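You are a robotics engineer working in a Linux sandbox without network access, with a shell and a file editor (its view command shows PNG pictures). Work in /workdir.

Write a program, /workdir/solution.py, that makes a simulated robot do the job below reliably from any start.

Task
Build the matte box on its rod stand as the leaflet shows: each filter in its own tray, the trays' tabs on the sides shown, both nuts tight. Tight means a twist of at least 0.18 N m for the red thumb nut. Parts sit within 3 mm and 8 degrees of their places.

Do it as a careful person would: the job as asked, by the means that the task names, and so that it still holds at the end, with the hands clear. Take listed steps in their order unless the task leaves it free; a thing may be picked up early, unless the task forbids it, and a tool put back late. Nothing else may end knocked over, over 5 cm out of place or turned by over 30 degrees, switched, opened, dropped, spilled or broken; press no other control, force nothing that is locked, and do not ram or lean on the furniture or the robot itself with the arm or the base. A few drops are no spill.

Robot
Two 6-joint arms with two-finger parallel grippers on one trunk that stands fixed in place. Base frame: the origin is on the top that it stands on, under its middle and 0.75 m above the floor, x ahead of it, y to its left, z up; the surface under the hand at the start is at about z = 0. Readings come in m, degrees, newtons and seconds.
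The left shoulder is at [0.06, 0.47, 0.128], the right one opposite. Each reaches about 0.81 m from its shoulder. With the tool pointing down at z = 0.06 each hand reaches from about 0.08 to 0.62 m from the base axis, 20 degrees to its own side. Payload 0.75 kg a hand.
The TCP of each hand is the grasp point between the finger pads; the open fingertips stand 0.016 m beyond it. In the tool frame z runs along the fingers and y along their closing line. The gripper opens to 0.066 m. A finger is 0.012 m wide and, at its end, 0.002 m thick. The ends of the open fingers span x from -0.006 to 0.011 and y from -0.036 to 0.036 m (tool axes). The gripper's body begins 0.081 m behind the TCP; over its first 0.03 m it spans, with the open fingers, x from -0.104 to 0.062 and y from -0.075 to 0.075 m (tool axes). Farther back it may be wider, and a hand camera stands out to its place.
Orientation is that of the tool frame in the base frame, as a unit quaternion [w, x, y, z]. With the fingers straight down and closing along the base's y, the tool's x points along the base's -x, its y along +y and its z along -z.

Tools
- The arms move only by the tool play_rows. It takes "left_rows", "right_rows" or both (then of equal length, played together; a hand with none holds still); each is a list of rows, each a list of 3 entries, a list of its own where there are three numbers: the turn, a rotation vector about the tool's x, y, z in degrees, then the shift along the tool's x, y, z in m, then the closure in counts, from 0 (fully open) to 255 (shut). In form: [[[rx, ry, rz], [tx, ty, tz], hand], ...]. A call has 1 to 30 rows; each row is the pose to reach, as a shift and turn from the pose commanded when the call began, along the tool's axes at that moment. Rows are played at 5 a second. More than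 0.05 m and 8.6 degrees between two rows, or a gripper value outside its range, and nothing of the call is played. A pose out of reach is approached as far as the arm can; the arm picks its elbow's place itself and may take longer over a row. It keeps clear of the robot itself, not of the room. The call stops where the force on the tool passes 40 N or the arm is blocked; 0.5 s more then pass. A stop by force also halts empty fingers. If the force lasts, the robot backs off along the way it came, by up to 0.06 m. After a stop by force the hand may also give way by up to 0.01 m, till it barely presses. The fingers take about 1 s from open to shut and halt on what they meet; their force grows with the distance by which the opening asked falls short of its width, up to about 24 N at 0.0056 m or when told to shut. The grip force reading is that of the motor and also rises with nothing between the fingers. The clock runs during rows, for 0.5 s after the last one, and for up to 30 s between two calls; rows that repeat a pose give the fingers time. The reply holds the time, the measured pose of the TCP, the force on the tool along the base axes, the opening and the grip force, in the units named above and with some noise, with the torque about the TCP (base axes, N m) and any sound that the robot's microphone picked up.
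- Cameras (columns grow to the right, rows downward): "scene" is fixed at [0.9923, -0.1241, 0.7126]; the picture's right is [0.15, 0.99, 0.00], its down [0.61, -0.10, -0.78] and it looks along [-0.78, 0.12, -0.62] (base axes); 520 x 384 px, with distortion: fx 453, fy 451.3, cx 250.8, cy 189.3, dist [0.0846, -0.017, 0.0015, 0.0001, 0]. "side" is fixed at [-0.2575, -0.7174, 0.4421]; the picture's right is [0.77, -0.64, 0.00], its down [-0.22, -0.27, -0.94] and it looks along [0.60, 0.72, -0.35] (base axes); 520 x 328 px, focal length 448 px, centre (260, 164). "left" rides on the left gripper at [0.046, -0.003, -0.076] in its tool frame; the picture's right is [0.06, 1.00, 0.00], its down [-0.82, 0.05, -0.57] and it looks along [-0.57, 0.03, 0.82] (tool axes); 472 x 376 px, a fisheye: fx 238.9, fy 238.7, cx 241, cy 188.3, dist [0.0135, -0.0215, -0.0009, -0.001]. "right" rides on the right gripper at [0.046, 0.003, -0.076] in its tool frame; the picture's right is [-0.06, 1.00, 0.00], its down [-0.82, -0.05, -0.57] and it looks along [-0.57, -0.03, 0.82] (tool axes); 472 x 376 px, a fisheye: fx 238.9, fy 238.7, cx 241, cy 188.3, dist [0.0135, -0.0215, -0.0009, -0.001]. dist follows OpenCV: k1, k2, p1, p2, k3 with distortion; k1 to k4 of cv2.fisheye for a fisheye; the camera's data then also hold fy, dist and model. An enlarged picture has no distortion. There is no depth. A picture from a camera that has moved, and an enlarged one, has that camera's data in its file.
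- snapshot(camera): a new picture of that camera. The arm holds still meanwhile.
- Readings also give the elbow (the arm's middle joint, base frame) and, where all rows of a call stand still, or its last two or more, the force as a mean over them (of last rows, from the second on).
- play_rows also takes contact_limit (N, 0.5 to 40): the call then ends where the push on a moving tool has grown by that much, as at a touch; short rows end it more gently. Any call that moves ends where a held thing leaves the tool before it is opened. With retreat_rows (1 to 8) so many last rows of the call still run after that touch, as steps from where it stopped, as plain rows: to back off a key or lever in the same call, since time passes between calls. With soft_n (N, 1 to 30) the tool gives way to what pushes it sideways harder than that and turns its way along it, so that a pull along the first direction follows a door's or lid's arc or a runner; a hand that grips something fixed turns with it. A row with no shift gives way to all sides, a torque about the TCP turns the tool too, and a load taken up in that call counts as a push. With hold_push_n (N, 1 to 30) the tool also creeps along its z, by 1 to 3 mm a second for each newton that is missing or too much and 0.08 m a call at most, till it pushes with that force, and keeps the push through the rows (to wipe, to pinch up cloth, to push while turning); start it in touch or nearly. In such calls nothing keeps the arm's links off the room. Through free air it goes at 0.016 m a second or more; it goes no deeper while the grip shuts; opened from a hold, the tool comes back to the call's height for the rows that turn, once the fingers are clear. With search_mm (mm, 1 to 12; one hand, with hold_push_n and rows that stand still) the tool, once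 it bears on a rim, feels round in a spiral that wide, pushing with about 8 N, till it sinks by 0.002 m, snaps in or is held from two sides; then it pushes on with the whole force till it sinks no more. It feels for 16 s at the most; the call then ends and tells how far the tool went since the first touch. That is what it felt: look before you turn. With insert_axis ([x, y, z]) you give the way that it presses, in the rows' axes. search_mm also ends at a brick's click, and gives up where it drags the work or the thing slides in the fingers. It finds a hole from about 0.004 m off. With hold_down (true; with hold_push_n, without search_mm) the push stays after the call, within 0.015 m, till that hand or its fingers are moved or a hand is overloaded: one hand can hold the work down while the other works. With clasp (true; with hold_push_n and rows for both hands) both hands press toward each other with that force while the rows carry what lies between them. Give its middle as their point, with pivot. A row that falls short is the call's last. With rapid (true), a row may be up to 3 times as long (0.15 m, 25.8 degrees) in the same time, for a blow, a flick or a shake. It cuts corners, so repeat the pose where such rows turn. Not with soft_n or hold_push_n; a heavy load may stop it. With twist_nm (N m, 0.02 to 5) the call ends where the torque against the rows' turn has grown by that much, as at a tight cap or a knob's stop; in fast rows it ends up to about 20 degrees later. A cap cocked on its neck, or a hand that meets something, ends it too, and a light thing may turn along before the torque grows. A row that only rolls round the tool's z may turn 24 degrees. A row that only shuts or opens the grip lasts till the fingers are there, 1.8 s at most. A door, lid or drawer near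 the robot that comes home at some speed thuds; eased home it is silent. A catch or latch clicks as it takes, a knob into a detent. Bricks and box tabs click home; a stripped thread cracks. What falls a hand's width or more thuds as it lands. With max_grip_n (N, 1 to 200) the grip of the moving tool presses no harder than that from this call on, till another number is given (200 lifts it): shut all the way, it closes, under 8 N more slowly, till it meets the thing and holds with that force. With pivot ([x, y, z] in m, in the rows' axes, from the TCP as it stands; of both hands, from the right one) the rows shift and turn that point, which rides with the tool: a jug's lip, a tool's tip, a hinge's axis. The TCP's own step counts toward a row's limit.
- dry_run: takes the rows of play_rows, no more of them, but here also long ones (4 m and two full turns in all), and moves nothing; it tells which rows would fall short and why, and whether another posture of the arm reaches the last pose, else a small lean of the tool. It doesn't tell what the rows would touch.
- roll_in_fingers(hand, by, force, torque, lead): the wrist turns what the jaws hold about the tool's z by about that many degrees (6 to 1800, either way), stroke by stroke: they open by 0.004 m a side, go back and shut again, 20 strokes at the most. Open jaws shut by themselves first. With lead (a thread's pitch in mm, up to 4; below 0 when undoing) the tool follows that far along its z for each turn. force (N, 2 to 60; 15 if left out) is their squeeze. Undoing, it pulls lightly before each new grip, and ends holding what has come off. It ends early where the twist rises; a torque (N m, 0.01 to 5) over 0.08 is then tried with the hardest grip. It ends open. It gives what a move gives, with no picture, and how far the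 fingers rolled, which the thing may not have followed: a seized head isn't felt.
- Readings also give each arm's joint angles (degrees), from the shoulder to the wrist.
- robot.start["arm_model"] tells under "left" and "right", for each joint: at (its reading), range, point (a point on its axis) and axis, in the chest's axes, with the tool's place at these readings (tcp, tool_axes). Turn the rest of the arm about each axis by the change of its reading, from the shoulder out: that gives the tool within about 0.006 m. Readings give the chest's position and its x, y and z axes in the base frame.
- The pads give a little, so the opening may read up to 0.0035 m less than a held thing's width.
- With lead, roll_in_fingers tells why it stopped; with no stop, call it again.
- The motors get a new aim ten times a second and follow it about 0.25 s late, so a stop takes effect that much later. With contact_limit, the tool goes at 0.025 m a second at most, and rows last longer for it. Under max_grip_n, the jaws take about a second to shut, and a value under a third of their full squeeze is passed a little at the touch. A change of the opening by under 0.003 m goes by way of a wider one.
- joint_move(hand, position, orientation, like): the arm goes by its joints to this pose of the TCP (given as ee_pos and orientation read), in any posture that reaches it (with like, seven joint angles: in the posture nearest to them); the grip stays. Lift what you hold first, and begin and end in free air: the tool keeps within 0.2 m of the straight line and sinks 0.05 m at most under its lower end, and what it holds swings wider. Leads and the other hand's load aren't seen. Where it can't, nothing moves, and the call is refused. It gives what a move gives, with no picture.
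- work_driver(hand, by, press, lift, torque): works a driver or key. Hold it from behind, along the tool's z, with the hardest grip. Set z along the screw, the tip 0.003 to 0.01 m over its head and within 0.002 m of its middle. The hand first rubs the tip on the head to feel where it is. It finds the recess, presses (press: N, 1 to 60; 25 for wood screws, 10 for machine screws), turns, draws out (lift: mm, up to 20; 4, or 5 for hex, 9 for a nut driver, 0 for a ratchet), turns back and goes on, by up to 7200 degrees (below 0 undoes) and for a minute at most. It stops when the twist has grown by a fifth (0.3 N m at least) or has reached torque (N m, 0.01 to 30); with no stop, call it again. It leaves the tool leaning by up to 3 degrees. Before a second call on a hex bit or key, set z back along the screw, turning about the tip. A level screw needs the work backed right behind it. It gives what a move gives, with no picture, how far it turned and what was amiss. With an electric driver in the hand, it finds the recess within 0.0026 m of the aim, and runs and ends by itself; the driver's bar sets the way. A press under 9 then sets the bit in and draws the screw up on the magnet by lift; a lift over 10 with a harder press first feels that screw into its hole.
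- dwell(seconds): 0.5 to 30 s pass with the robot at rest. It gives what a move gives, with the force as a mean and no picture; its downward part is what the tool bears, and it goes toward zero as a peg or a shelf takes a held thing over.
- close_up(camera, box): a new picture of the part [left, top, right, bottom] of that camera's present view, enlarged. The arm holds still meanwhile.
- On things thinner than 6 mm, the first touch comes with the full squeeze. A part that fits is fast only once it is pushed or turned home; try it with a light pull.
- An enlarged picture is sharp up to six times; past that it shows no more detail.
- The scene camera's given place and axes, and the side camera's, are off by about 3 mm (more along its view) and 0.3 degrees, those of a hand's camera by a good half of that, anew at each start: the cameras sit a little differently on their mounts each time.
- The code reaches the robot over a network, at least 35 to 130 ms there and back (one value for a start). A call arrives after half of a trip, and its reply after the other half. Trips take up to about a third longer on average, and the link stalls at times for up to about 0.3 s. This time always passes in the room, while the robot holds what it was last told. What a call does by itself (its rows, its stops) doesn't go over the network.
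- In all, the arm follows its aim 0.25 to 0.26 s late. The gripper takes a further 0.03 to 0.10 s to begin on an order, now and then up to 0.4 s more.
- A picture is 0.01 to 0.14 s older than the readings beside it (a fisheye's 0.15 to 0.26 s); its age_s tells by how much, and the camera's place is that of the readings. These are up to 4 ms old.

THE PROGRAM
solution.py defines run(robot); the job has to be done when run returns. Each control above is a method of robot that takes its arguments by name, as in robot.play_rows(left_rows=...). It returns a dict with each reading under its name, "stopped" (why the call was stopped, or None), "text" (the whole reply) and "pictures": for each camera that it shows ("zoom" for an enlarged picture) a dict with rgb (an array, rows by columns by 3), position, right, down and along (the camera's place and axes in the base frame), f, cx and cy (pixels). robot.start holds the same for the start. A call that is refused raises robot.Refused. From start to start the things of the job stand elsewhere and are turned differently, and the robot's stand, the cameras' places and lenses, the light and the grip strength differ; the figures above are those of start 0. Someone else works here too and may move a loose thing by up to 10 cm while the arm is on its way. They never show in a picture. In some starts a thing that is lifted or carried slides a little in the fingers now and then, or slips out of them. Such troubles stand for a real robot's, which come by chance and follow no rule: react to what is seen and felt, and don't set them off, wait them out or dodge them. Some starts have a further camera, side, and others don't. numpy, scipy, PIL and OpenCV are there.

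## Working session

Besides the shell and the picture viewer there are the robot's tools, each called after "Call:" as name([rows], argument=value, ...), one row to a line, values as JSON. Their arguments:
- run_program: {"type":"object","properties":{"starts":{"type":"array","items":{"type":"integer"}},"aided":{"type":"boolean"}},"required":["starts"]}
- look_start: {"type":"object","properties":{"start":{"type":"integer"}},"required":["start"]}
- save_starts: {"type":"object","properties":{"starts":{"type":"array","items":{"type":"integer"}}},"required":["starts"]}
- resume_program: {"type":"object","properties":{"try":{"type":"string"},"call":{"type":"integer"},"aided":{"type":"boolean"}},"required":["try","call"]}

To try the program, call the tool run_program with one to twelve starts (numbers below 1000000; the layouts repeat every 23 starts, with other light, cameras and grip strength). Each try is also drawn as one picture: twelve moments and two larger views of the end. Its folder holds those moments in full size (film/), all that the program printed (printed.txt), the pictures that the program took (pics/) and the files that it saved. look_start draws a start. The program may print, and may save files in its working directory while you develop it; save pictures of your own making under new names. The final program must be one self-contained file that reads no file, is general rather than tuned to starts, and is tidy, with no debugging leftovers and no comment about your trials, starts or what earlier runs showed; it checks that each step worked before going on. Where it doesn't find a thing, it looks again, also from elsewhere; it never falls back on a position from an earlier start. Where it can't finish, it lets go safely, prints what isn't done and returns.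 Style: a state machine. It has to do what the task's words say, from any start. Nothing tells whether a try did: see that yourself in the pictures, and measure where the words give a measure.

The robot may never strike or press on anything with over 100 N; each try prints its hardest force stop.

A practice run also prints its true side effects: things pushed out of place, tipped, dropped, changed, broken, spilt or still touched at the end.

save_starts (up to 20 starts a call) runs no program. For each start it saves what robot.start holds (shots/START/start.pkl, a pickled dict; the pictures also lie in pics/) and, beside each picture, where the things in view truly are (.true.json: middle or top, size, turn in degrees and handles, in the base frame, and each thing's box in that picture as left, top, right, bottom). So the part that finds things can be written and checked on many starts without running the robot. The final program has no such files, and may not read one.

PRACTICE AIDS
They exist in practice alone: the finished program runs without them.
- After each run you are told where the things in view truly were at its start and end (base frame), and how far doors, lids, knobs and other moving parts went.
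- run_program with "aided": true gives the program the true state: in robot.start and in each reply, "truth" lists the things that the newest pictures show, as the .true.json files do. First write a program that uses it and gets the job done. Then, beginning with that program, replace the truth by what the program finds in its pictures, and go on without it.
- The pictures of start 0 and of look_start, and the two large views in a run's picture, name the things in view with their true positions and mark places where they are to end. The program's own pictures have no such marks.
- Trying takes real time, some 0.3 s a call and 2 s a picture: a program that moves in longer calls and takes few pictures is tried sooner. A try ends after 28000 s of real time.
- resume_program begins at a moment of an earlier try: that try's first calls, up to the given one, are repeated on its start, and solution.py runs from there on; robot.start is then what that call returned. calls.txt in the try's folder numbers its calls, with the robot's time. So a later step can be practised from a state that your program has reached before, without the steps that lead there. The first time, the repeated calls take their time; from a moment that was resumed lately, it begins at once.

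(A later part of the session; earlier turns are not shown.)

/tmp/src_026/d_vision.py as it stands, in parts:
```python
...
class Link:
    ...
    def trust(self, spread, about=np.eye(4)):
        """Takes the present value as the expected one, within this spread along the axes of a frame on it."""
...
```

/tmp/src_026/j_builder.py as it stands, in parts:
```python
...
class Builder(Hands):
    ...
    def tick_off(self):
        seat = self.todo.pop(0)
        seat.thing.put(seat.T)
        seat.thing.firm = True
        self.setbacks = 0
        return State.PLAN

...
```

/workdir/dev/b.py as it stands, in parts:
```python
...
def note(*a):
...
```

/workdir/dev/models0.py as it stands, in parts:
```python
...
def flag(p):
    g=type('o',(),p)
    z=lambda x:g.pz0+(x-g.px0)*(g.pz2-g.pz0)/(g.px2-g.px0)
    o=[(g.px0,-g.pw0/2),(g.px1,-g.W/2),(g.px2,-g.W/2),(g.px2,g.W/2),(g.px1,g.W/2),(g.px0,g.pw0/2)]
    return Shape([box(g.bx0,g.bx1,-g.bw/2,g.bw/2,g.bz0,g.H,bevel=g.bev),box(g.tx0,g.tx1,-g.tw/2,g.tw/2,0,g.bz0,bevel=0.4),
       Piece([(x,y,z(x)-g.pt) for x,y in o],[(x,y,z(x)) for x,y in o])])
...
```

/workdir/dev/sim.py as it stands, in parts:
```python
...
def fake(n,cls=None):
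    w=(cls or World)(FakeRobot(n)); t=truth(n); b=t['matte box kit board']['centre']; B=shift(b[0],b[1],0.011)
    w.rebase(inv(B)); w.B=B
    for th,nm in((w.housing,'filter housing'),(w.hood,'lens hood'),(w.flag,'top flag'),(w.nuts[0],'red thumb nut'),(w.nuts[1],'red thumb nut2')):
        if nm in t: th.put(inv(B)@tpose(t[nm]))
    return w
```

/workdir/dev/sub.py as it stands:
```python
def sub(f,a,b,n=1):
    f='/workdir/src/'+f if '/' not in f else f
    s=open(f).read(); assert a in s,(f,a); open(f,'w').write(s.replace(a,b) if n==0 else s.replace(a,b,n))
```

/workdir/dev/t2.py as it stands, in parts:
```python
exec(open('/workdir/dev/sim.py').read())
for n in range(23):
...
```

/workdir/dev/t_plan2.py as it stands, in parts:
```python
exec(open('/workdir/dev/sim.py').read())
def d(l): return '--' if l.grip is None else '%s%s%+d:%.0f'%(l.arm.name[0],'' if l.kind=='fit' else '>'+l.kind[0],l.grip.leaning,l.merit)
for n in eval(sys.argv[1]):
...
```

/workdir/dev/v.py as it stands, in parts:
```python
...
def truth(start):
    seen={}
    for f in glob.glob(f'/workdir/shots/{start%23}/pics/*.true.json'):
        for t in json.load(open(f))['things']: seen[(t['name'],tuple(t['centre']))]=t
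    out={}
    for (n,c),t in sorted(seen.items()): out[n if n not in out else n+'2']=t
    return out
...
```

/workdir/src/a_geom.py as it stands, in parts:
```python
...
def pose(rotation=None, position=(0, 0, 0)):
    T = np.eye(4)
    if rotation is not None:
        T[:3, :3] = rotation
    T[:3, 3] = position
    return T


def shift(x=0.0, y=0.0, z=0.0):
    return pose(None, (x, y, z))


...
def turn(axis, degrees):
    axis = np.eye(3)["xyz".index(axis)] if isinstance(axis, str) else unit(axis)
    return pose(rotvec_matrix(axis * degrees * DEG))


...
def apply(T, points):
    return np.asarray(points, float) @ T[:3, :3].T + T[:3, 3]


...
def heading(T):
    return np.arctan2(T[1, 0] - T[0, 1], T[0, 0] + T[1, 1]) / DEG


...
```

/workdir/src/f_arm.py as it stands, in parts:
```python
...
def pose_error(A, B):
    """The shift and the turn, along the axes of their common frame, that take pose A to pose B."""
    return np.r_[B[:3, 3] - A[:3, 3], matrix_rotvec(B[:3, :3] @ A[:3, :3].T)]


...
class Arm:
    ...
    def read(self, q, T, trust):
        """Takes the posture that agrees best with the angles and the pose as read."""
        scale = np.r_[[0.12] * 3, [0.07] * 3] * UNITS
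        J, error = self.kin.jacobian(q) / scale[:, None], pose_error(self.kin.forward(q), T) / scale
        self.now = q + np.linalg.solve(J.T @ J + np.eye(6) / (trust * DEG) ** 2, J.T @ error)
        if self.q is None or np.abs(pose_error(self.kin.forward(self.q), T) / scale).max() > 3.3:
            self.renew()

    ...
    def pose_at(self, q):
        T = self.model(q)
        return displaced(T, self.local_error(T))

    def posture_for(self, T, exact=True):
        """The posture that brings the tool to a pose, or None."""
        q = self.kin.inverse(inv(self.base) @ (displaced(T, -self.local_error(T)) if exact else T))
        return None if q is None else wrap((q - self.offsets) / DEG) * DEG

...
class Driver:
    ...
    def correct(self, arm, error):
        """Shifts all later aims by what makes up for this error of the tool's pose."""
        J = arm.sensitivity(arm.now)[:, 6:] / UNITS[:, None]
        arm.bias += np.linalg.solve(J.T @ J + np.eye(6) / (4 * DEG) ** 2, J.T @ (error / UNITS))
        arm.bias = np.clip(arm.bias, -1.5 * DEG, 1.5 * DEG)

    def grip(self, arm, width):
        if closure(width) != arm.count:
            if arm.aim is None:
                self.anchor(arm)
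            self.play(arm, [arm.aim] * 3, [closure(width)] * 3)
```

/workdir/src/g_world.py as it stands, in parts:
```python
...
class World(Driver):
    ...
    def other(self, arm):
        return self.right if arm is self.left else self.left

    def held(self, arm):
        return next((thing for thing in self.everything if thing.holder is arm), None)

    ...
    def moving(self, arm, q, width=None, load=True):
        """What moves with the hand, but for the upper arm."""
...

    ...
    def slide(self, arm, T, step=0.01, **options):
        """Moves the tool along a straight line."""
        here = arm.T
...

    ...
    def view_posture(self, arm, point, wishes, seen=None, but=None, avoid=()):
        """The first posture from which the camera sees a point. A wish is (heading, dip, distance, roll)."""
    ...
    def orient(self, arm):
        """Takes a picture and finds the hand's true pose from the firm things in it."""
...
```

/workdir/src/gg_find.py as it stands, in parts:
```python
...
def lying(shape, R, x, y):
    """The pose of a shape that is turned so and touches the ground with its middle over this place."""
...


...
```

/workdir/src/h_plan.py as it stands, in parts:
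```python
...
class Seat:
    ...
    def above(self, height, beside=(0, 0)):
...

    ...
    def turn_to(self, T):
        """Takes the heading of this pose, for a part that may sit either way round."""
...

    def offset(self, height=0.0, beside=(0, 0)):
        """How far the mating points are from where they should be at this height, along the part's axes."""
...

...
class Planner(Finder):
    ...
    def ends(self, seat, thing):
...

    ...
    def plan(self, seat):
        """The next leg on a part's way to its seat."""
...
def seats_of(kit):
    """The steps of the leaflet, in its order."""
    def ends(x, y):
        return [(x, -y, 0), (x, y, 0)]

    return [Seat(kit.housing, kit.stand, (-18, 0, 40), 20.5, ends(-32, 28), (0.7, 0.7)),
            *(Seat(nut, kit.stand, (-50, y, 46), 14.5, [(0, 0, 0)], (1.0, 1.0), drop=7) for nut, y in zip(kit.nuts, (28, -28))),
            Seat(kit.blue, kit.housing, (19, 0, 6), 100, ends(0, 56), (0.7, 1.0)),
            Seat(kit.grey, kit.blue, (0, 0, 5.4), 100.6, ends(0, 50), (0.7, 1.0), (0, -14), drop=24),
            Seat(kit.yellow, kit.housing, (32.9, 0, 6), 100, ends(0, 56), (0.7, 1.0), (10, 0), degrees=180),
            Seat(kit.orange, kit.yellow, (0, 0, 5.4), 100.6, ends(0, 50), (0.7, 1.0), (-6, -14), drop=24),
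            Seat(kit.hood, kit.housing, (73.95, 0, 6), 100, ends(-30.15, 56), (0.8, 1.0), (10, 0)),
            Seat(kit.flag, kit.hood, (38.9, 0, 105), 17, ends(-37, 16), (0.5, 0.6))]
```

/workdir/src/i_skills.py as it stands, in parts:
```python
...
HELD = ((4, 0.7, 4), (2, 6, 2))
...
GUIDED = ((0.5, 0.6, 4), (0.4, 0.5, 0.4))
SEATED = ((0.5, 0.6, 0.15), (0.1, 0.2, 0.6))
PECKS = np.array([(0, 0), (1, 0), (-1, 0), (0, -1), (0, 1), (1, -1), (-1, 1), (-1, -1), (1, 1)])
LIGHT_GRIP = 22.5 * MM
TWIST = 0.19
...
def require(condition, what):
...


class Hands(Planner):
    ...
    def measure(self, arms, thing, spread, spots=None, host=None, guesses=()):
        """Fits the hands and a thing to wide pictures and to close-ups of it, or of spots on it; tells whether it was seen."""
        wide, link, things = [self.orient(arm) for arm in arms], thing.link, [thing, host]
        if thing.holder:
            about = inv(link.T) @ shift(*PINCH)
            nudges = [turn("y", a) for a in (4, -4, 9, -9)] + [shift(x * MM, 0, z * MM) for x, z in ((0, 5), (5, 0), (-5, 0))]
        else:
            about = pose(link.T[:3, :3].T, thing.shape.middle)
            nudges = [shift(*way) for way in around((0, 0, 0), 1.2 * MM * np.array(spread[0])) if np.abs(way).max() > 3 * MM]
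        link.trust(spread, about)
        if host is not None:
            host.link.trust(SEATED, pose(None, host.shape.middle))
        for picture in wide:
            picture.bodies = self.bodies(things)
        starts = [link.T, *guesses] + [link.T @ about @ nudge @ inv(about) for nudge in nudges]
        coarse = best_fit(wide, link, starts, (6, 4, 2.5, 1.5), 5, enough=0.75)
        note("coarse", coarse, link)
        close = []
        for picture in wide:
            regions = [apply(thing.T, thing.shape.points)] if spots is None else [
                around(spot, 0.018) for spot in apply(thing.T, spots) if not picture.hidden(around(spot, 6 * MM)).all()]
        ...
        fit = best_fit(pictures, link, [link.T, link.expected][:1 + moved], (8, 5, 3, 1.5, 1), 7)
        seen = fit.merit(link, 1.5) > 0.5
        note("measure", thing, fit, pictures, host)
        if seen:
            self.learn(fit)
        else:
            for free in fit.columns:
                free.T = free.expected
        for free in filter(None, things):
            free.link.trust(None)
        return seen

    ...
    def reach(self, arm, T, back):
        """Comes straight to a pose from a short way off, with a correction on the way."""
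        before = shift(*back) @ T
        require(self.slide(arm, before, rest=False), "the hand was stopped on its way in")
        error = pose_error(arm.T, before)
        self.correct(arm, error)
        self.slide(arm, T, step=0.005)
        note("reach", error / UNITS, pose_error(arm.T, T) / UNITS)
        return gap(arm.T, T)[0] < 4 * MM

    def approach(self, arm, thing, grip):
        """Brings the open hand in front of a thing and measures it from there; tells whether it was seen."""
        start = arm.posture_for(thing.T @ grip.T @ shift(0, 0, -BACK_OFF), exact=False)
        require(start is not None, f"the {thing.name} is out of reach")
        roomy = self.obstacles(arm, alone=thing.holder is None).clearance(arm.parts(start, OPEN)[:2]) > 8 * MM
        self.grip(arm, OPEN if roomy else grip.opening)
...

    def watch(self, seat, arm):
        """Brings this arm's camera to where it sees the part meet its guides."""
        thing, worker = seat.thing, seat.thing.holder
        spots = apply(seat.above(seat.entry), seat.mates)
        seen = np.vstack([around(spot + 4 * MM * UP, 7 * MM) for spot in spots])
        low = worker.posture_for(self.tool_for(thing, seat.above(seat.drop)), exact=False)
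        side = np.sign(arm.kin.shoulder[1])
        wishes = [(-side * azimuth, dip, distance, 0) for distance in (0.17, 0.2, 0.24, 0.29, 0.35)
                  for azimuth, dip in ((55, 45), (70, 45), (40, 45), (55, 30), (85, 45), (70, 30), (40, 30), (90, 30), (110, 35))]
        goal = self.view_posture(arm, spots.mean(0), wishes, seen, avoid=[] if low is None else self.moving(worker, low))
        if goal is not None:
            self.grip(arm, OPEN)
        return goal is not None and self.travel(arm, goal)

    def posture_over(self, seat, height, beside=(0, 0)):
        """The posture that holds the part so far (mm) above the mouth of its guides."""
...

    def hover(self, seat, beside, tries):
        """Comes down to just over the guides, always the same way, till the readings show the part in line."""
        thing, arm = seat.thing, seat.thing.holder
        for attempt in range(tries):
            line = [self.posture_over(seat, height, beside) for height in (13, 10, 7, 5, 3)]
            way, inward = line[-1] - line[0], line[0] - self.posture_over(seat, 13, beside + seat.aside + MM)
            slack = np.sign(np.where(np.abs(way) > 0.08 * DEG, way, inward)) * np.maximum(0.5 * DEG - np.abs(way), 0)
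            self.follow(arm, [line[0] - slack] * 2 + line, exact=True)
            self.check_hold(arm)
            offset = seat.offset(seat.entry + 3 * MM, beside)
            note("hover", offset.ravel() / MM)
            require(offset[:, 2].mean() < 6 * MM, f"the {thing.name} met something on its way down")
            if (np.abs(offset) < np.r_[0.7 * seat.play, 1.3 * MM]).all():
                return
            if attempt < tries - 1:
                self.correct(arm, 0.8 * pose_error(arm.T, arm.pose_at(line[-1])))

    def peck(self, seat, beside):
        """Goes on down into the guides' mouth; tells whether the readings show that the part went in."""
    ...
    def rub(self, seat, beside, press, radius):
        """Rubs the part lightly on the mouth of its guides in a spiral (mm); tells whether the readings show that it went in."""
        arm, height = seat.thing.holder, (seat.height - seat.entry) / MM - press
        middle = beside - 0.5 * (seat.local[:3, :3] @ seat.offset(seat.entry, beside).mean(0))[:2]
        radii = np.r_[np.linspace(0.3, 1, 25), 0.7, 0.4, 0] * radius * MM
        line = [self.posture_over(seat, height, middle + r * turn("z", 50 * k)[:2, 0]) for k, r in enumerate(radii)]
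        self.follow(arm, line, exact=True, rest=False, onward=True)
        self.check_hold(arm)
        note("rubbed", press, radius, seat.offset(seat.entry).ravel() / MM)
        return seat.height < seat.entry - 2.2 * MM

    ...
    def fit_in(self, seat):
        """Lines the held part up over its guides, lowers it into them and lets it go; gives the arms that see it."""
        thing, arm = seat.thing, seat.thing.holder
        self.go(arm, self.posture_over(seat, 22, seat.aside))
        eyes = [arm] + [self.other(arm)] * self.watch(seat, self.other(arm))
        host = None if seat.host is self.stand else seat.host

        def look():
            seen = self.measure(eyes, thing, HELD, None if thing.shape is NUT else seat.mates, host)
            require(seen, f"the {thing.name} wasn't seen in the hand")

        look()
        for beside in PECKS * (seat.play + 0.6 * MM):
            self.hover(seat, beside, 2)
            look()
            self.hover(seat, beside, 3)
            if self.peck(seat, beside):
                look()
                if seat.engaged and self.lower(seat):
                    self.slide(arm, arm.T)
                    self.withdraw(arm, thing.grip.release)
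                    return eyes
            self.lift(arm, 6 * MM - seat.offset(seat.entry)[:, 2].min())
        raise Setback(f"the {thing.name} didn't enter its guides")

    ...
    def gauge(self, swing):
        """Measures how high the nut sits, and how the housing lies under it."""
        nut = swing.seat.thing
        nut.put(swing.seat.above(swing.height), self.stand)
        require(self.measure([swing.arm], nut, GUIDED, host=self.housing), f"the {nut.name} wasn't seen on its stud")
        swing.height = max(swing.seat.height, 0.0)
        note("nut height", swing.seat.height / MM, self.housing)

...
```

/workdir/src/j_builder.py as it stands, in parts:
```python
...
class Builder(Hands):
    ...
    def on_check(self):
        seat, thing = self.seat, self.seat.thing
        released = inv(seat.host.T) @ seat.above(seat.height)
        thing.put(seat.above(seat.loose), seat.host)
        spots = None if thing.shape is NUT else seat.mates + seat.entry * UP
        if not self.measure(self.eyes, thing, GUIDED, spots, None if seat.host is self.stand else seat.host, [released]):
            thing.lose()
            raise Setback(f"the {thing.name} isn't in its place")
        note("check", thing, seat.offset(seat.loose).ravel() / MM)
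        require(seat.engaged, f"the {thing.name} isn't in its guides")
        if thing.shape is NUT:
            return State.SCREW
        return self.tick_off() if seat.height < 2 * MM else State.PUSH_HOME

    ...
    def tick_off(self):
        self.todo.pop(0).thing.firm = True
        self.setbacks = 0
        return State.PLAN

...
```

```bash
cd /workdir; for s in 49 65; do echo "-- $s"; grep -m2 "leg housing" runs/033_start$s/log.txt; awk '/== FIT housing/{f=1} /== PLAN first/{f=0} f' runs/033_start$s/log.txt | grep -E "measure|check|lowered" | sed 's/  */ /g; s/\[ /[/g' | cut -c1-170 | awk 'NR<=5 || /check|lowered|TRUE/'; done; grep -B3 -A3 "SETBACK" runs/033_start55/log.txt | sed 's/  */ /g' | cut -c1-190 | head -5;  grep -B2 -A6 "SETBACK" runs/033_start5/log.txt | sed 's/  */ /g' | cut -c1-190
```

```text
-- 49
   leg housing fit left lean -24 merit 13.1 goal (-110.0 13.0 40.0 h-90 l0.0) 
 measure housing #36 pics 11-11 l0.68/197 merit 0.72>0.78 moved [-0.1 1.5 -0.3 0.2 0.1 0.3] sd 0.35 0.21 
 measure housing #40 pics 12-13 l0.72/206 merit 0.75>0.81 moved [-1.1 0.2 0.2 0.1 0.7 -0.1] sd 0.27 0.12 
 measure housing #61 pics 14-15 l0.75/208 merit 0.75>0.78 moved [0.1 -0.6 0.3 -0.4 -0.1 -0.1] sd 0.28 0.12 
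 measure housing #82 pics 16-17 l0.73/211 merit 0.77>0.81 moved [1.5 -0.1 -0.2 -0.1 -1. 0.1] sd 0.29 0.13 
 measure housing #97 pics 18-19 l0.72/204 merit 0.75>0.80 moved [-1.3 0.8 -0.2 0.4 0.8 -0.2] sd 0.28 0.12 
 lowered #239 -2.0 [-1.63 0.67 2.7 -1.93 0.66 2.65] [4.4, -11.2, 2.3]
 measure housing #244 pics 51-52 l0.69/211 merit 0.84>0.85 moved [-0.8 -0.7 -2.6 0.2 0. -0.3] sd 0.62 0.17 TRUE-BELIEF [1. -1.8 2.6] yaw -90.0 tilt 0
 check housing [-0.92 -0.56 -2.72 -0.61 -0.56 -2.48] (-110.7 13.8 37.4 h-90 l0.2) TRUE-BELIEF [1. -1.8 2.6] yaw -90.0 tilt 0
-- 65
   leg housing fit left lean -48 merit 5.6 goal (-110.0 13.0 40.0 h-90 l0.0) 
 measure housing #45 pics 14-14 l0.67/229 merit 0.76>0.81 moved [0.1 -0.2 -1. -0.2 0.2 0.1] sd 0.56 0.43 
 measure housing #48 pics 15-15 l0.69/231 merit 0.75>0.79 moved [-0.5 0. 0.1 -0.1 0.3 -0. ] sd 0.58 0.43 
 measure housing #68 pics 16-16 l0.67/238 merit 0.76>0.79 moved [-0.9 -0.4 0.2 -0.1 0.6 0.2] sd 0.69 0.48 
 measure housing #83 pics 17-17 l0.68/232 merit 0.77>0.81 moved [-0.1 -2. 0.9 -1.3 0. -0.1] sd 0.72 0.51 
 measure housing #95 pics 18-18 l0.67/232 merit 0.73>0.77 moved [0.5 -0.6 0. -0.4 -0.3 -0.1] sd 0.78 0.54 
 lowered #120 8.45 [0.62 0.18 5.87 0.49 0.18 6.23] [-0.7, -2.5, 1.8]
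 lowered #130 8.42 [-0.68 -0.34 -3.62 -0.26 -0.35 -3.63] [2.2, -13.2, -1.4]
 lowered #131 -2.0 [-0.34 0.3 3.16 -0.02 0.29 3.39] [-1.1, 1.2, 3.3]
 measure housing #135 pics 25-25 l0.61/233 merit 0.73>0.77 moved [0.5 0.2 -0.1 -0.3 -0.1 -0.3] sd 0.57 0.29 TRUE-BELIEF [-0.4 -0.7 0.1] yaw -90.0 tilt 0
 check housing [0.3 0.35 -0.07 0.63 0.34 -0.34] (-109.8 12.5 39.9 h-90 l0.3) TRUE-BELIEF [-0.4 -0.7 0.1] yaw -90.0 tilt 0
== TAKE housing #42 t 92 real 158 cpu 30
 measure housing #46 pics 13-14 r0.75/326 merit 0.81>0.86 moved [-3. 0.5 -1.7 0. -0.3 0.2] sd 0.28 0.14 TRUE-BELIEF [ 0.7 -0.5 1.7] yaw -180.0 tilt 0
 reach #50 [-0.29 0.05 -3.51 -0.3 0.29 0.14] [ 2.14 1.83 5.1 0.75 -0.47 -0.13]
 SETBACK #51 TAKE the fingers missed the housing
== RECOVER housing #51 t 114 real 185 cpu 32
== TAKE hood #264 t 594 real 1128 cpu 117
 measure hood #267 pics 79-80 r0.74/350 merit 0.28>0.32 moved [15.9 -4.1 1.8 -1.7 -2.9 2.5] sd 1.11 0.51 TRUE-BELIEF [54.9 34.6 -1.7] yaw -107.0 tilt 0
 SETBACK #267 TAKE the hood isn't where it was
== RECOVER hood #267 t 603 real 1142 cpu 122
== SURVEY hood #267 t 603 real 1142 cpu 122
 scan #269 right pic 81 (0.74, 320)
 scan #271 right pic 82 (0.74, 364)
 found hood 0.86 (-164.5 -254.7 -0.6 h-107 l0.2) TRUE-BELIEF [0.7 0.7 0.6] yaw -107.0 tilt 0
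== PLAN hood #271 t 612 real 1156 cpu 126
```

```bash
cd /workdir
python3 - <<'E'
exec(open('/workdir/dev/sub.py').read())
I='i_skills.py'; H='h_plan.py'; J='j_builder.py'
sub(I,'''SEATED = ((0.5, 0.6, 0.15), (0.1, 0.2, 0.6))
''','''SEATED = ((0.5, 0.6, 0.15), (0.1, 0.2, 0.6))
STANDING = ((0.4, 0.4, 0.02), (0.01, 0.01, 0.25))
''')
sub(I,'''        """Fits the hands and a thing to wide pictures and to close-ups of it, or of spots on it; tells whether it was seen."""
        wide, link, things = [self.orient(arm) for arm in arms], thing.link, [thing, host]
''','''        """Fits the hands, a thing and what it goes on to wide pictures and to close-ups; tells whether it was seen."""
        wide, link = [self.orient(arm) for arm in arms], thing.link
        things = list(dict.fromkeys([thing, self.stand, self.housing, host] if host else [thing]))
''')
sub(I,'''        if host is not None:
            host.link.trust(SEATED, pose(None, host.shape.middle))
''','''        for under in things[1:]:
            under.link.trust(STANDING if under is self.stand else SEATED, pose(None, under.shape.middle))
''')
sub(I,'''        for free in filter(None, things):
''','''        for free in things:
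''')
sub(I,'''        before = shift(*back) @ T
        require(self.slide(arm, before, rest=False), "the hand was stopped on its way in")
        error = pose_error(arm.T, before)
        self.correct(arm, error)
        self.slide(arm, T, step=0.005)
        note("reach", error / UNITS, pose_error(arm.T, T) / UNITS)
        return gap(arm.T, T)[0] < 4 * MM
''','''        before = shift(*back) @ T
        require(self.slide(arm, before, rest=False), "the hand was stopped on its way in")
        error = pose_error(arm.T, before)
        self.correct(arm, 0.8 * error)
        self.slide(arm, T, step=0.005)
        note("reach", error / UNITS, pose_error(arm.T, T) / UNITS)
        if gap(arm.T, T)[0] > 2.5 * MM and self.held(arm) is None:
            self.correct(arm, 0.6 * pose_error(arm.T, T))
            self.slide(arm, before, rest=False)
            self.slide(arm, T, step=0.005)
            note("reach again", pose_error(arm.T, T) / UNITS)
        return gap(arm.T, T)[0] < 4 * MM
''')
sub(I,'''    def watch(self, seat, arm):
        """Brings this arm's camera to where it sees the part meet its guides."""
''','''    def lookout(self, seat, arm):
        """A posture from which this arm's camera sees the part in the other hand meet its guides, or None."""
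''')
sub(I,'''        goal = self.view_posture(arm, spots.mean(0), wishes, seen, avoid=[] if low is None else self.moving(worker, low))
        if goal is not None:
''','''        return self.view_posture(arm, spots.mean(0), wishes, seen, avoid=[] if low is None else self.moving(worker, low))

    def watch(self, seat, arm):
        goal = self.lookout(seat, arm)
        if goal is not None:
''')
sub(I,'''        radii = np.r_[np.linspace(0.3, 1, 25), 0.7, 0.4, 0] * radius * MM
        line = [self.posture_over(seat, height, middle + r * turn("z", 50 * k)[:2, 0]) for k, r in enumerate(radii)]
''','''        radii = np.r_[np.linspace(0.3, 1, 23), 0.7, 0.4] * radius * MM
        line = [self.posture_over(seat, height, middle + r * turn("z", 50 * k)[:2, 0]) for k, r in enumerate(radii)]
        line += [self.posture_over(seat, lower, beside) for lower in (height - 1, -5, -5.5)]
''')
sub(I,'''        host = None if seat.host is self.stand else seat.host

        def look():
            seen = self.measure(eyes, thing, HELD, None if thing.shape is NUT else seat.mates, host)
''','''
        def look():
            seen = self.measure(eyes, thing, HELD, None if thing.shape is NUT else seat.mates, seat.host)
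''')
sub(I,'''        for beside in PECKS * (seat.play + 0.6 * MM):
            self.hover(seat, beside, 2)
            look()
            self.hover(seat, beside, 3)
            if self.peck(seat, beside):
''','''        for beside in PECKS * (seat.play + 0.9 * MM):
            self.hover(seat, beside, 1)
            look()
            self.hover(seat, beside, 3)
            if self.peck(seat, beside) or self.rub(seat, beside, 2, 3) or self.rub(seat, beside, 3.5, 4):
''')
sub(I,'''            if attempt < tries - 1:
                self.correct(arm, 0.8 * pose_error(arm.T, arm.pose_at(line[-1])))
''','''            if attempt < max(tries - 1, 1):
                self.correct(arm, 0.7 * pose_error(arm.T, arm.pose_at(line[-1])))
''')
sub(I,'GUIDED, host=self.housing)','GUIDED, host=self.stand)')
sub(J,'spots, None if seat.host is self.stand else seat.host, [released])','spots, seat.host, [released])')
sub(J,'''        self.todo.pop(0).thing.firm = True
        self.setbacks = 0
''','''        seat = self.todo.pop(0)
        seat.thing.put(shift(0, 0, -seat.offset()[:, 2].mean()) @ seat.thing.T, seat.host)
        seat.thing.firm, self.setbacks = True, 0
''')
sub(H,'(38.9, 0, 105), 17, ends(-37, 16), (0.5, 0.6))','(39.8, 0, 105), 17, ends(-37, 16), (0.7, 0.6))')
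sub(H,'(-50, y, 46), 14.5','(-50.6, y, 46), 14.5')
E
cat > dev/t_watch.py <<'E'
exec(open('/workdir/dev/sim.py').read())
def d(l): return '--' if l.grip is None else '%s%s%+d:%.0f'%(l.arm.name[0],'' if l.kind=='fit' else '>'+l.kind[0],l.grip.leaning,l.merit)
for n in eval(sys.argv[1]):
    w=fake(n,Hands); t0=time.time(); out=[]
    if 'top flag' in truth(n): w.flag.put(lying(FLAG,turn('z',heading(w.flag.T))@turn('y',truth(n)['top flag']['tilt']),*apply(w.flag.T,[0,0,.024])[:2]))
    for t in w.nuts: t.put(lying(NUT,np.eye(4),*t.T[:2,3]))
    for seat in seats_of(w):
        s=seat.thing.name[:3]+' '
        for k in range(3):
            l=w.plan(seat); s+=d(l)
            if l.kind!='rest': break
            seat.thing.put(l.goal)
        if l.then: l=l.then; s+=d(l)
        if l.grip:
            seat.turn_to(l.goal); arm=l.arm; G=inv(l.goal)@l.goal@l.grip.T
            T=seat.above(seat.entry+0.022,seat.aside); arm.now=arm.q=arm.posture_for(T@l.grip.T); seat.thing.put(T,arm); arm.width=l.grip.thickness
            if w.lookout(seat,w.other(arm)) is None: s+=' BLIND'
            arm.now=arm.q=arm.home
        out.append(s); seat.thing.put(seat.T)
    print(n,(w.B[:2,3]*1000).astype(int),'|'.join(out),flush=True)
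E
(python3 dev/t_watch.py "range(0,23,2)" > /tmp/w0.txt 2>&1 &) ; timeout 550 python3 dev/t_watch.py "range(1,23,2)" > /tmp/w1.txt 2>&1; sleep 15; cat /tmp/w0.txt /tmp/w1.txt | sort -n
```

```text
0 [405 -70] hou l-48:5 BLIND|fir l+15:15|sec r+35:13|blu r-24:12|gre l>p-45:14r-12:0|yel r-36:13|ora l>p-45:14r-12:0|hoo r+0:15|fla r+0:15
1 [405 -70] hou l-48:5 BLIND|fir r>r+35:12l-25:11|sec l+25:13|blu r-24:12|gre l>p-45:14r-12:0|yel r-36:13|ora l>p-45:14r-12:0|hoo r+0:15|fla r+0:15
2 [ 455 -120] hou l>r+48:5r>r-48:11r+0:15|fir r+15:14|sec r+35:13|blu r-24:15|gre l>p-45:14r-12:0|yel r-24:15|ora l>p-45:14r-12:0|hoo r+0:15|fla r+0:15
3 [355 -20] hou l-24:13 BLIND|fir --|sec r+0:13|blu l-36:15|gre l>p-45:13r+24:0|yel l-36:14|ora l>p+60:13r+24:0|hoo r+12:14|fla r+0:15
4 [ 455 -120] hou l>r-36:10r-48:10|fir r+15:14|sec r+0:11|blu r-24:15|gre l>p-45:14r-12:0|yel r-24:15|ora l>p-45:14r-12:0|hoo r+0:15|fla r+0:15
5 [355 -70] hou l>r-36:12r+0:15|fir r+25:14|sec l+15:15|blu r-24:15|gre l>p-45:14r-12:0|yel l-36:11|ora l>p-45:14r-12:0|hoo r+0:15|fla r+0:15
6 [405 -70] hou l-48:5 BLIND|fir r+0:13|sec r+15:15|blu r-24:12|gre l>p-45:14r-12:0|yel r-36:13|ora l>p-45:14r-12:0|hoo r+0:15|fla r+0:13
7 [355 -20] hou l-24:13 BLIND|fir l+25:12|sec r+0:13|blu l-36:15|gre l>p-45:13r+24:0|yel l-36:14|ora l>p+60:13r+24:0|hoo r-12:14|fla r+0:15
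8 [ 455 -120] hou l>r+48:11r+48:11|fir r+25:14|sec r+15:15|blu r-24:15|gre l>p-45:14r-12:0|yel r-24:15|ora l>p-45:14r-12:0|hoo r+0:15|fla r+0:15
9 [ 455 -120] hou l>r+48:9r-24:10|fir r+15:14|sec l+25:14|blu r-24:15|gre l>p-45:14r-12:0|yel r-24:15|ora l>p-45:14r-12:0|hoo r+0:15|fla r+0:15
10 [405 -70] hou l>r-36:12r+36:12|fir l+15:15|sec r+35:13|blu r-24:12|gre l>p-45:14r-12:0|yel r-36:13|ora l>p-45:14r-12:0|hoo r+0:15|fla r+0:15
11 [405 -70] hou l-48:5 BLIND|fir l+15:15|sec r+15:15|blu r-24:12|gre l>p-45:14r-12:0|yel r-36:13|ora l>p-45:14r-12:0|hoo r+0:15|fla r+0:15
12 [355 -70] hou l>r-36:12r+0:15|fir r+15:14|sec l+35:13|blu r-24:15|gre l>p-45:14r-12:0|yel l-36:11|ora l>p-45:14r-12:0|hoo r+0:15|fla r+12:12
13 [405 -70] hou l>r-24:9r-24:13|fir l+15:15|sec l+15:15|blu r-24:13|gre l>p-45:14r-12:0|yel r-36:13|ora l>p-45:14r-12:0|hoo r+0:15|fla r+0:15
14 [ 455 -120] hou l>r+48:5r>r-48:11r+0:15|fir r+15:14|sec r+15:15|blu r-24:15|gre l>p-45:14r-12:0|yel r-24:15|ora l>p-45:14r-12:0|hoo r+0:15|fla r+0:15
15 [405 -70] hou l-48:5 BLIND|fir r+0:13|sec r+15:15|blu r-24:12|gre l>p-45:14r-12:0|yel r-36:13|ora l>p-45:14r-12:0|hoo r+0:15|fla r+0:15
16 [455 -70] hou l>r-36:3r+0:15|fir l+15:14|sec r+35:12|blu r+36:10|gre l>p+45:13r-24:0|yel r-36:15|ora l>p-45:14r-12:0|hoo r+12:14|fla r+0:15
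17 [405 -70] hou l-48:5 BLIND|fir r+0:13|sec r+35:13|blu r-24:12|gre l>p-45:14r-12:0|yel r-36:13|ora l>p-45:14r-12:0|hoo r+0:15|fla r+0:15
18 [405 -70] hou l>r+36:12r-24:13|fir l+15:15|sec r+15:14|blu r-24:12|gre l>p-45:14r-12:0|yel r-36:13|ora l>p-45:14r-12:0|hoo r+0:15|fla r+0:15
19 [405 -70] hou l-48:5 BLIND|fir r+0:13|sec r+15:15|blu r-24:12|gre l>p-45:14r-12:0|yel r-36:13|ora l>p-45:14r-12:0|hoo r+0:15|fla r+0:15
20 [355 -70] hou l>r-36:12r+0:15|fir l+15:15|sec r+15:15|blu r-24:15|gre l>p-45:14r-12:0|yel l-36:11|ora l>p-45:14r-12:0|hoo r+0:15|fla r+0:15
21 [405 -70] hou l>r+24:12r+48:11|fir l+25:14|sec r+15:15|blu r-24:12|gre l>p-45:14r-12:0|yel r-36:13|ora l>p-45:14r-12:0|hoo r+0:15|fla r+0:15
22 [355 -70] hou l>r+36:12r+0:15|fir r+25:14|sec l+15:15|blu r-24:15|gre l>p-45:14r-12:0|yel l-36:11|ora l>p-45:14r-12:0|hoo r+0:15|fla r+0:15
```

```bash
cd /workdir; ls; wc -l src/*.py; cat solution.py
```

```text
dev
last.sh
mont.py
pics
runs
shots
solution.py
src
start0
tab.py
view
    98 src/a_geom.py
   159 src/b_solid.py
    62 src/c_models.py
   373 src/d_vision.py
    76 src/e_kin.py
   231 src/f_arm.py
   316 src/g_world.py
   232 src/gg_find.py
   333 src/h_plan.py
   358 src/i_skills.py
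   205 src/j_builder.py
  2443 total
exec(open('/workdir/dev/b.py').read())
rng=np.random.default_rng(3)
def hostoff(seat,b=(0,0)): return (seat.local[:3,:3]@seat.offset(seat.entry,b).mean(0))/MM
def trials(w,seat,n):
    thing,arm=seat.thing,seat.thing.holder
    w.go(arm,w.posture_over(seat,22,seat.aside))
    eyes=[arm]+[w.other(arm)]*w.watch(seat,w.other(arm))
    host=None if seat.host is w.stand else seat.host
    look=lambda: w.measure(eyes,thing,HELD,None if thing.shape is NUT else seat.mates,host)
    look(); w.hover(seat,np.zeros(2),2); look()
    for k in range(n):
        a=rng.uniform(0,6.283); b=np.array([np.cos(a),np.sin(a)])*1.6*MM*(k>1)
        w.hover(seat,b,2); h=hostoff(seat,b)
        top=2.2 if thing.shape is NUT else 0.7
        if k%2:
            w.follow(arm,[w.posture_over(seat,z,b) for z in (3,2.5,top)],exact=True,rest=False,onward=True); m=hostoff(seat,b)
            w.follow(arm,[w.posture_over(seat,z,b) for z in (0,-1.5,-3,-5)],exact=True,rest=False,onward=True)
        else: w.peck(seat,b); m=np.full(3,np.nan)
        e=hostoff(seat); s='TRIAL %s b%s hover%s mid%s end%s'%(thing.name[:4],*(np.round(v,1) for v in (b/MM,h,m,e)))
        for press,radius in (((2,3),(3.5,4.5)) if k%4<2 else ((3.5,4.5),(2,3))):
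            if seat.height<seat.entry-2.2*MM: break
            w.rub(seat,b,press,radius); s+=' rub%.0f%s'%(radius,np.round(hostoff(seat),1))
            if seat.height<seat.entry-1.0*MM and seat.height>seat.entry-2.2*MM:
                w.follow(arm,[w.posture_over(seat,z,hostoff(seat)[:2]*MM) for z in (-3,-5,-6)],exact=True,rest=False,onward=True); s+=' push%.1f'%hostoff(seat)[2]
        log(s,'IN' if seat.height<seat.entry-2.2*MM else 'OUT')
        w.lift(arm,6*MM-seat.offset(seat.entry)[:,2].min())
        if k%3==2: look()
_fit_in=Hands.fit_in
def fit_in(w,seat):
    if seat.thing.name not in EXTRA and seat.thing is not w.hood:
        EXTRA[seat.thing.name]=1; trials(w,seat,8)
    return _fit_in(w,seat)
Hands.fit_in=fit_in
Builder.on_screw=lambda w: w.tick_off()
def patch(w):
    w.PATIENCE=3; skip(w,w.nuts[1],w.blue,w.grey,w.yellow,w.orange)
run=build(patch=patch)
```

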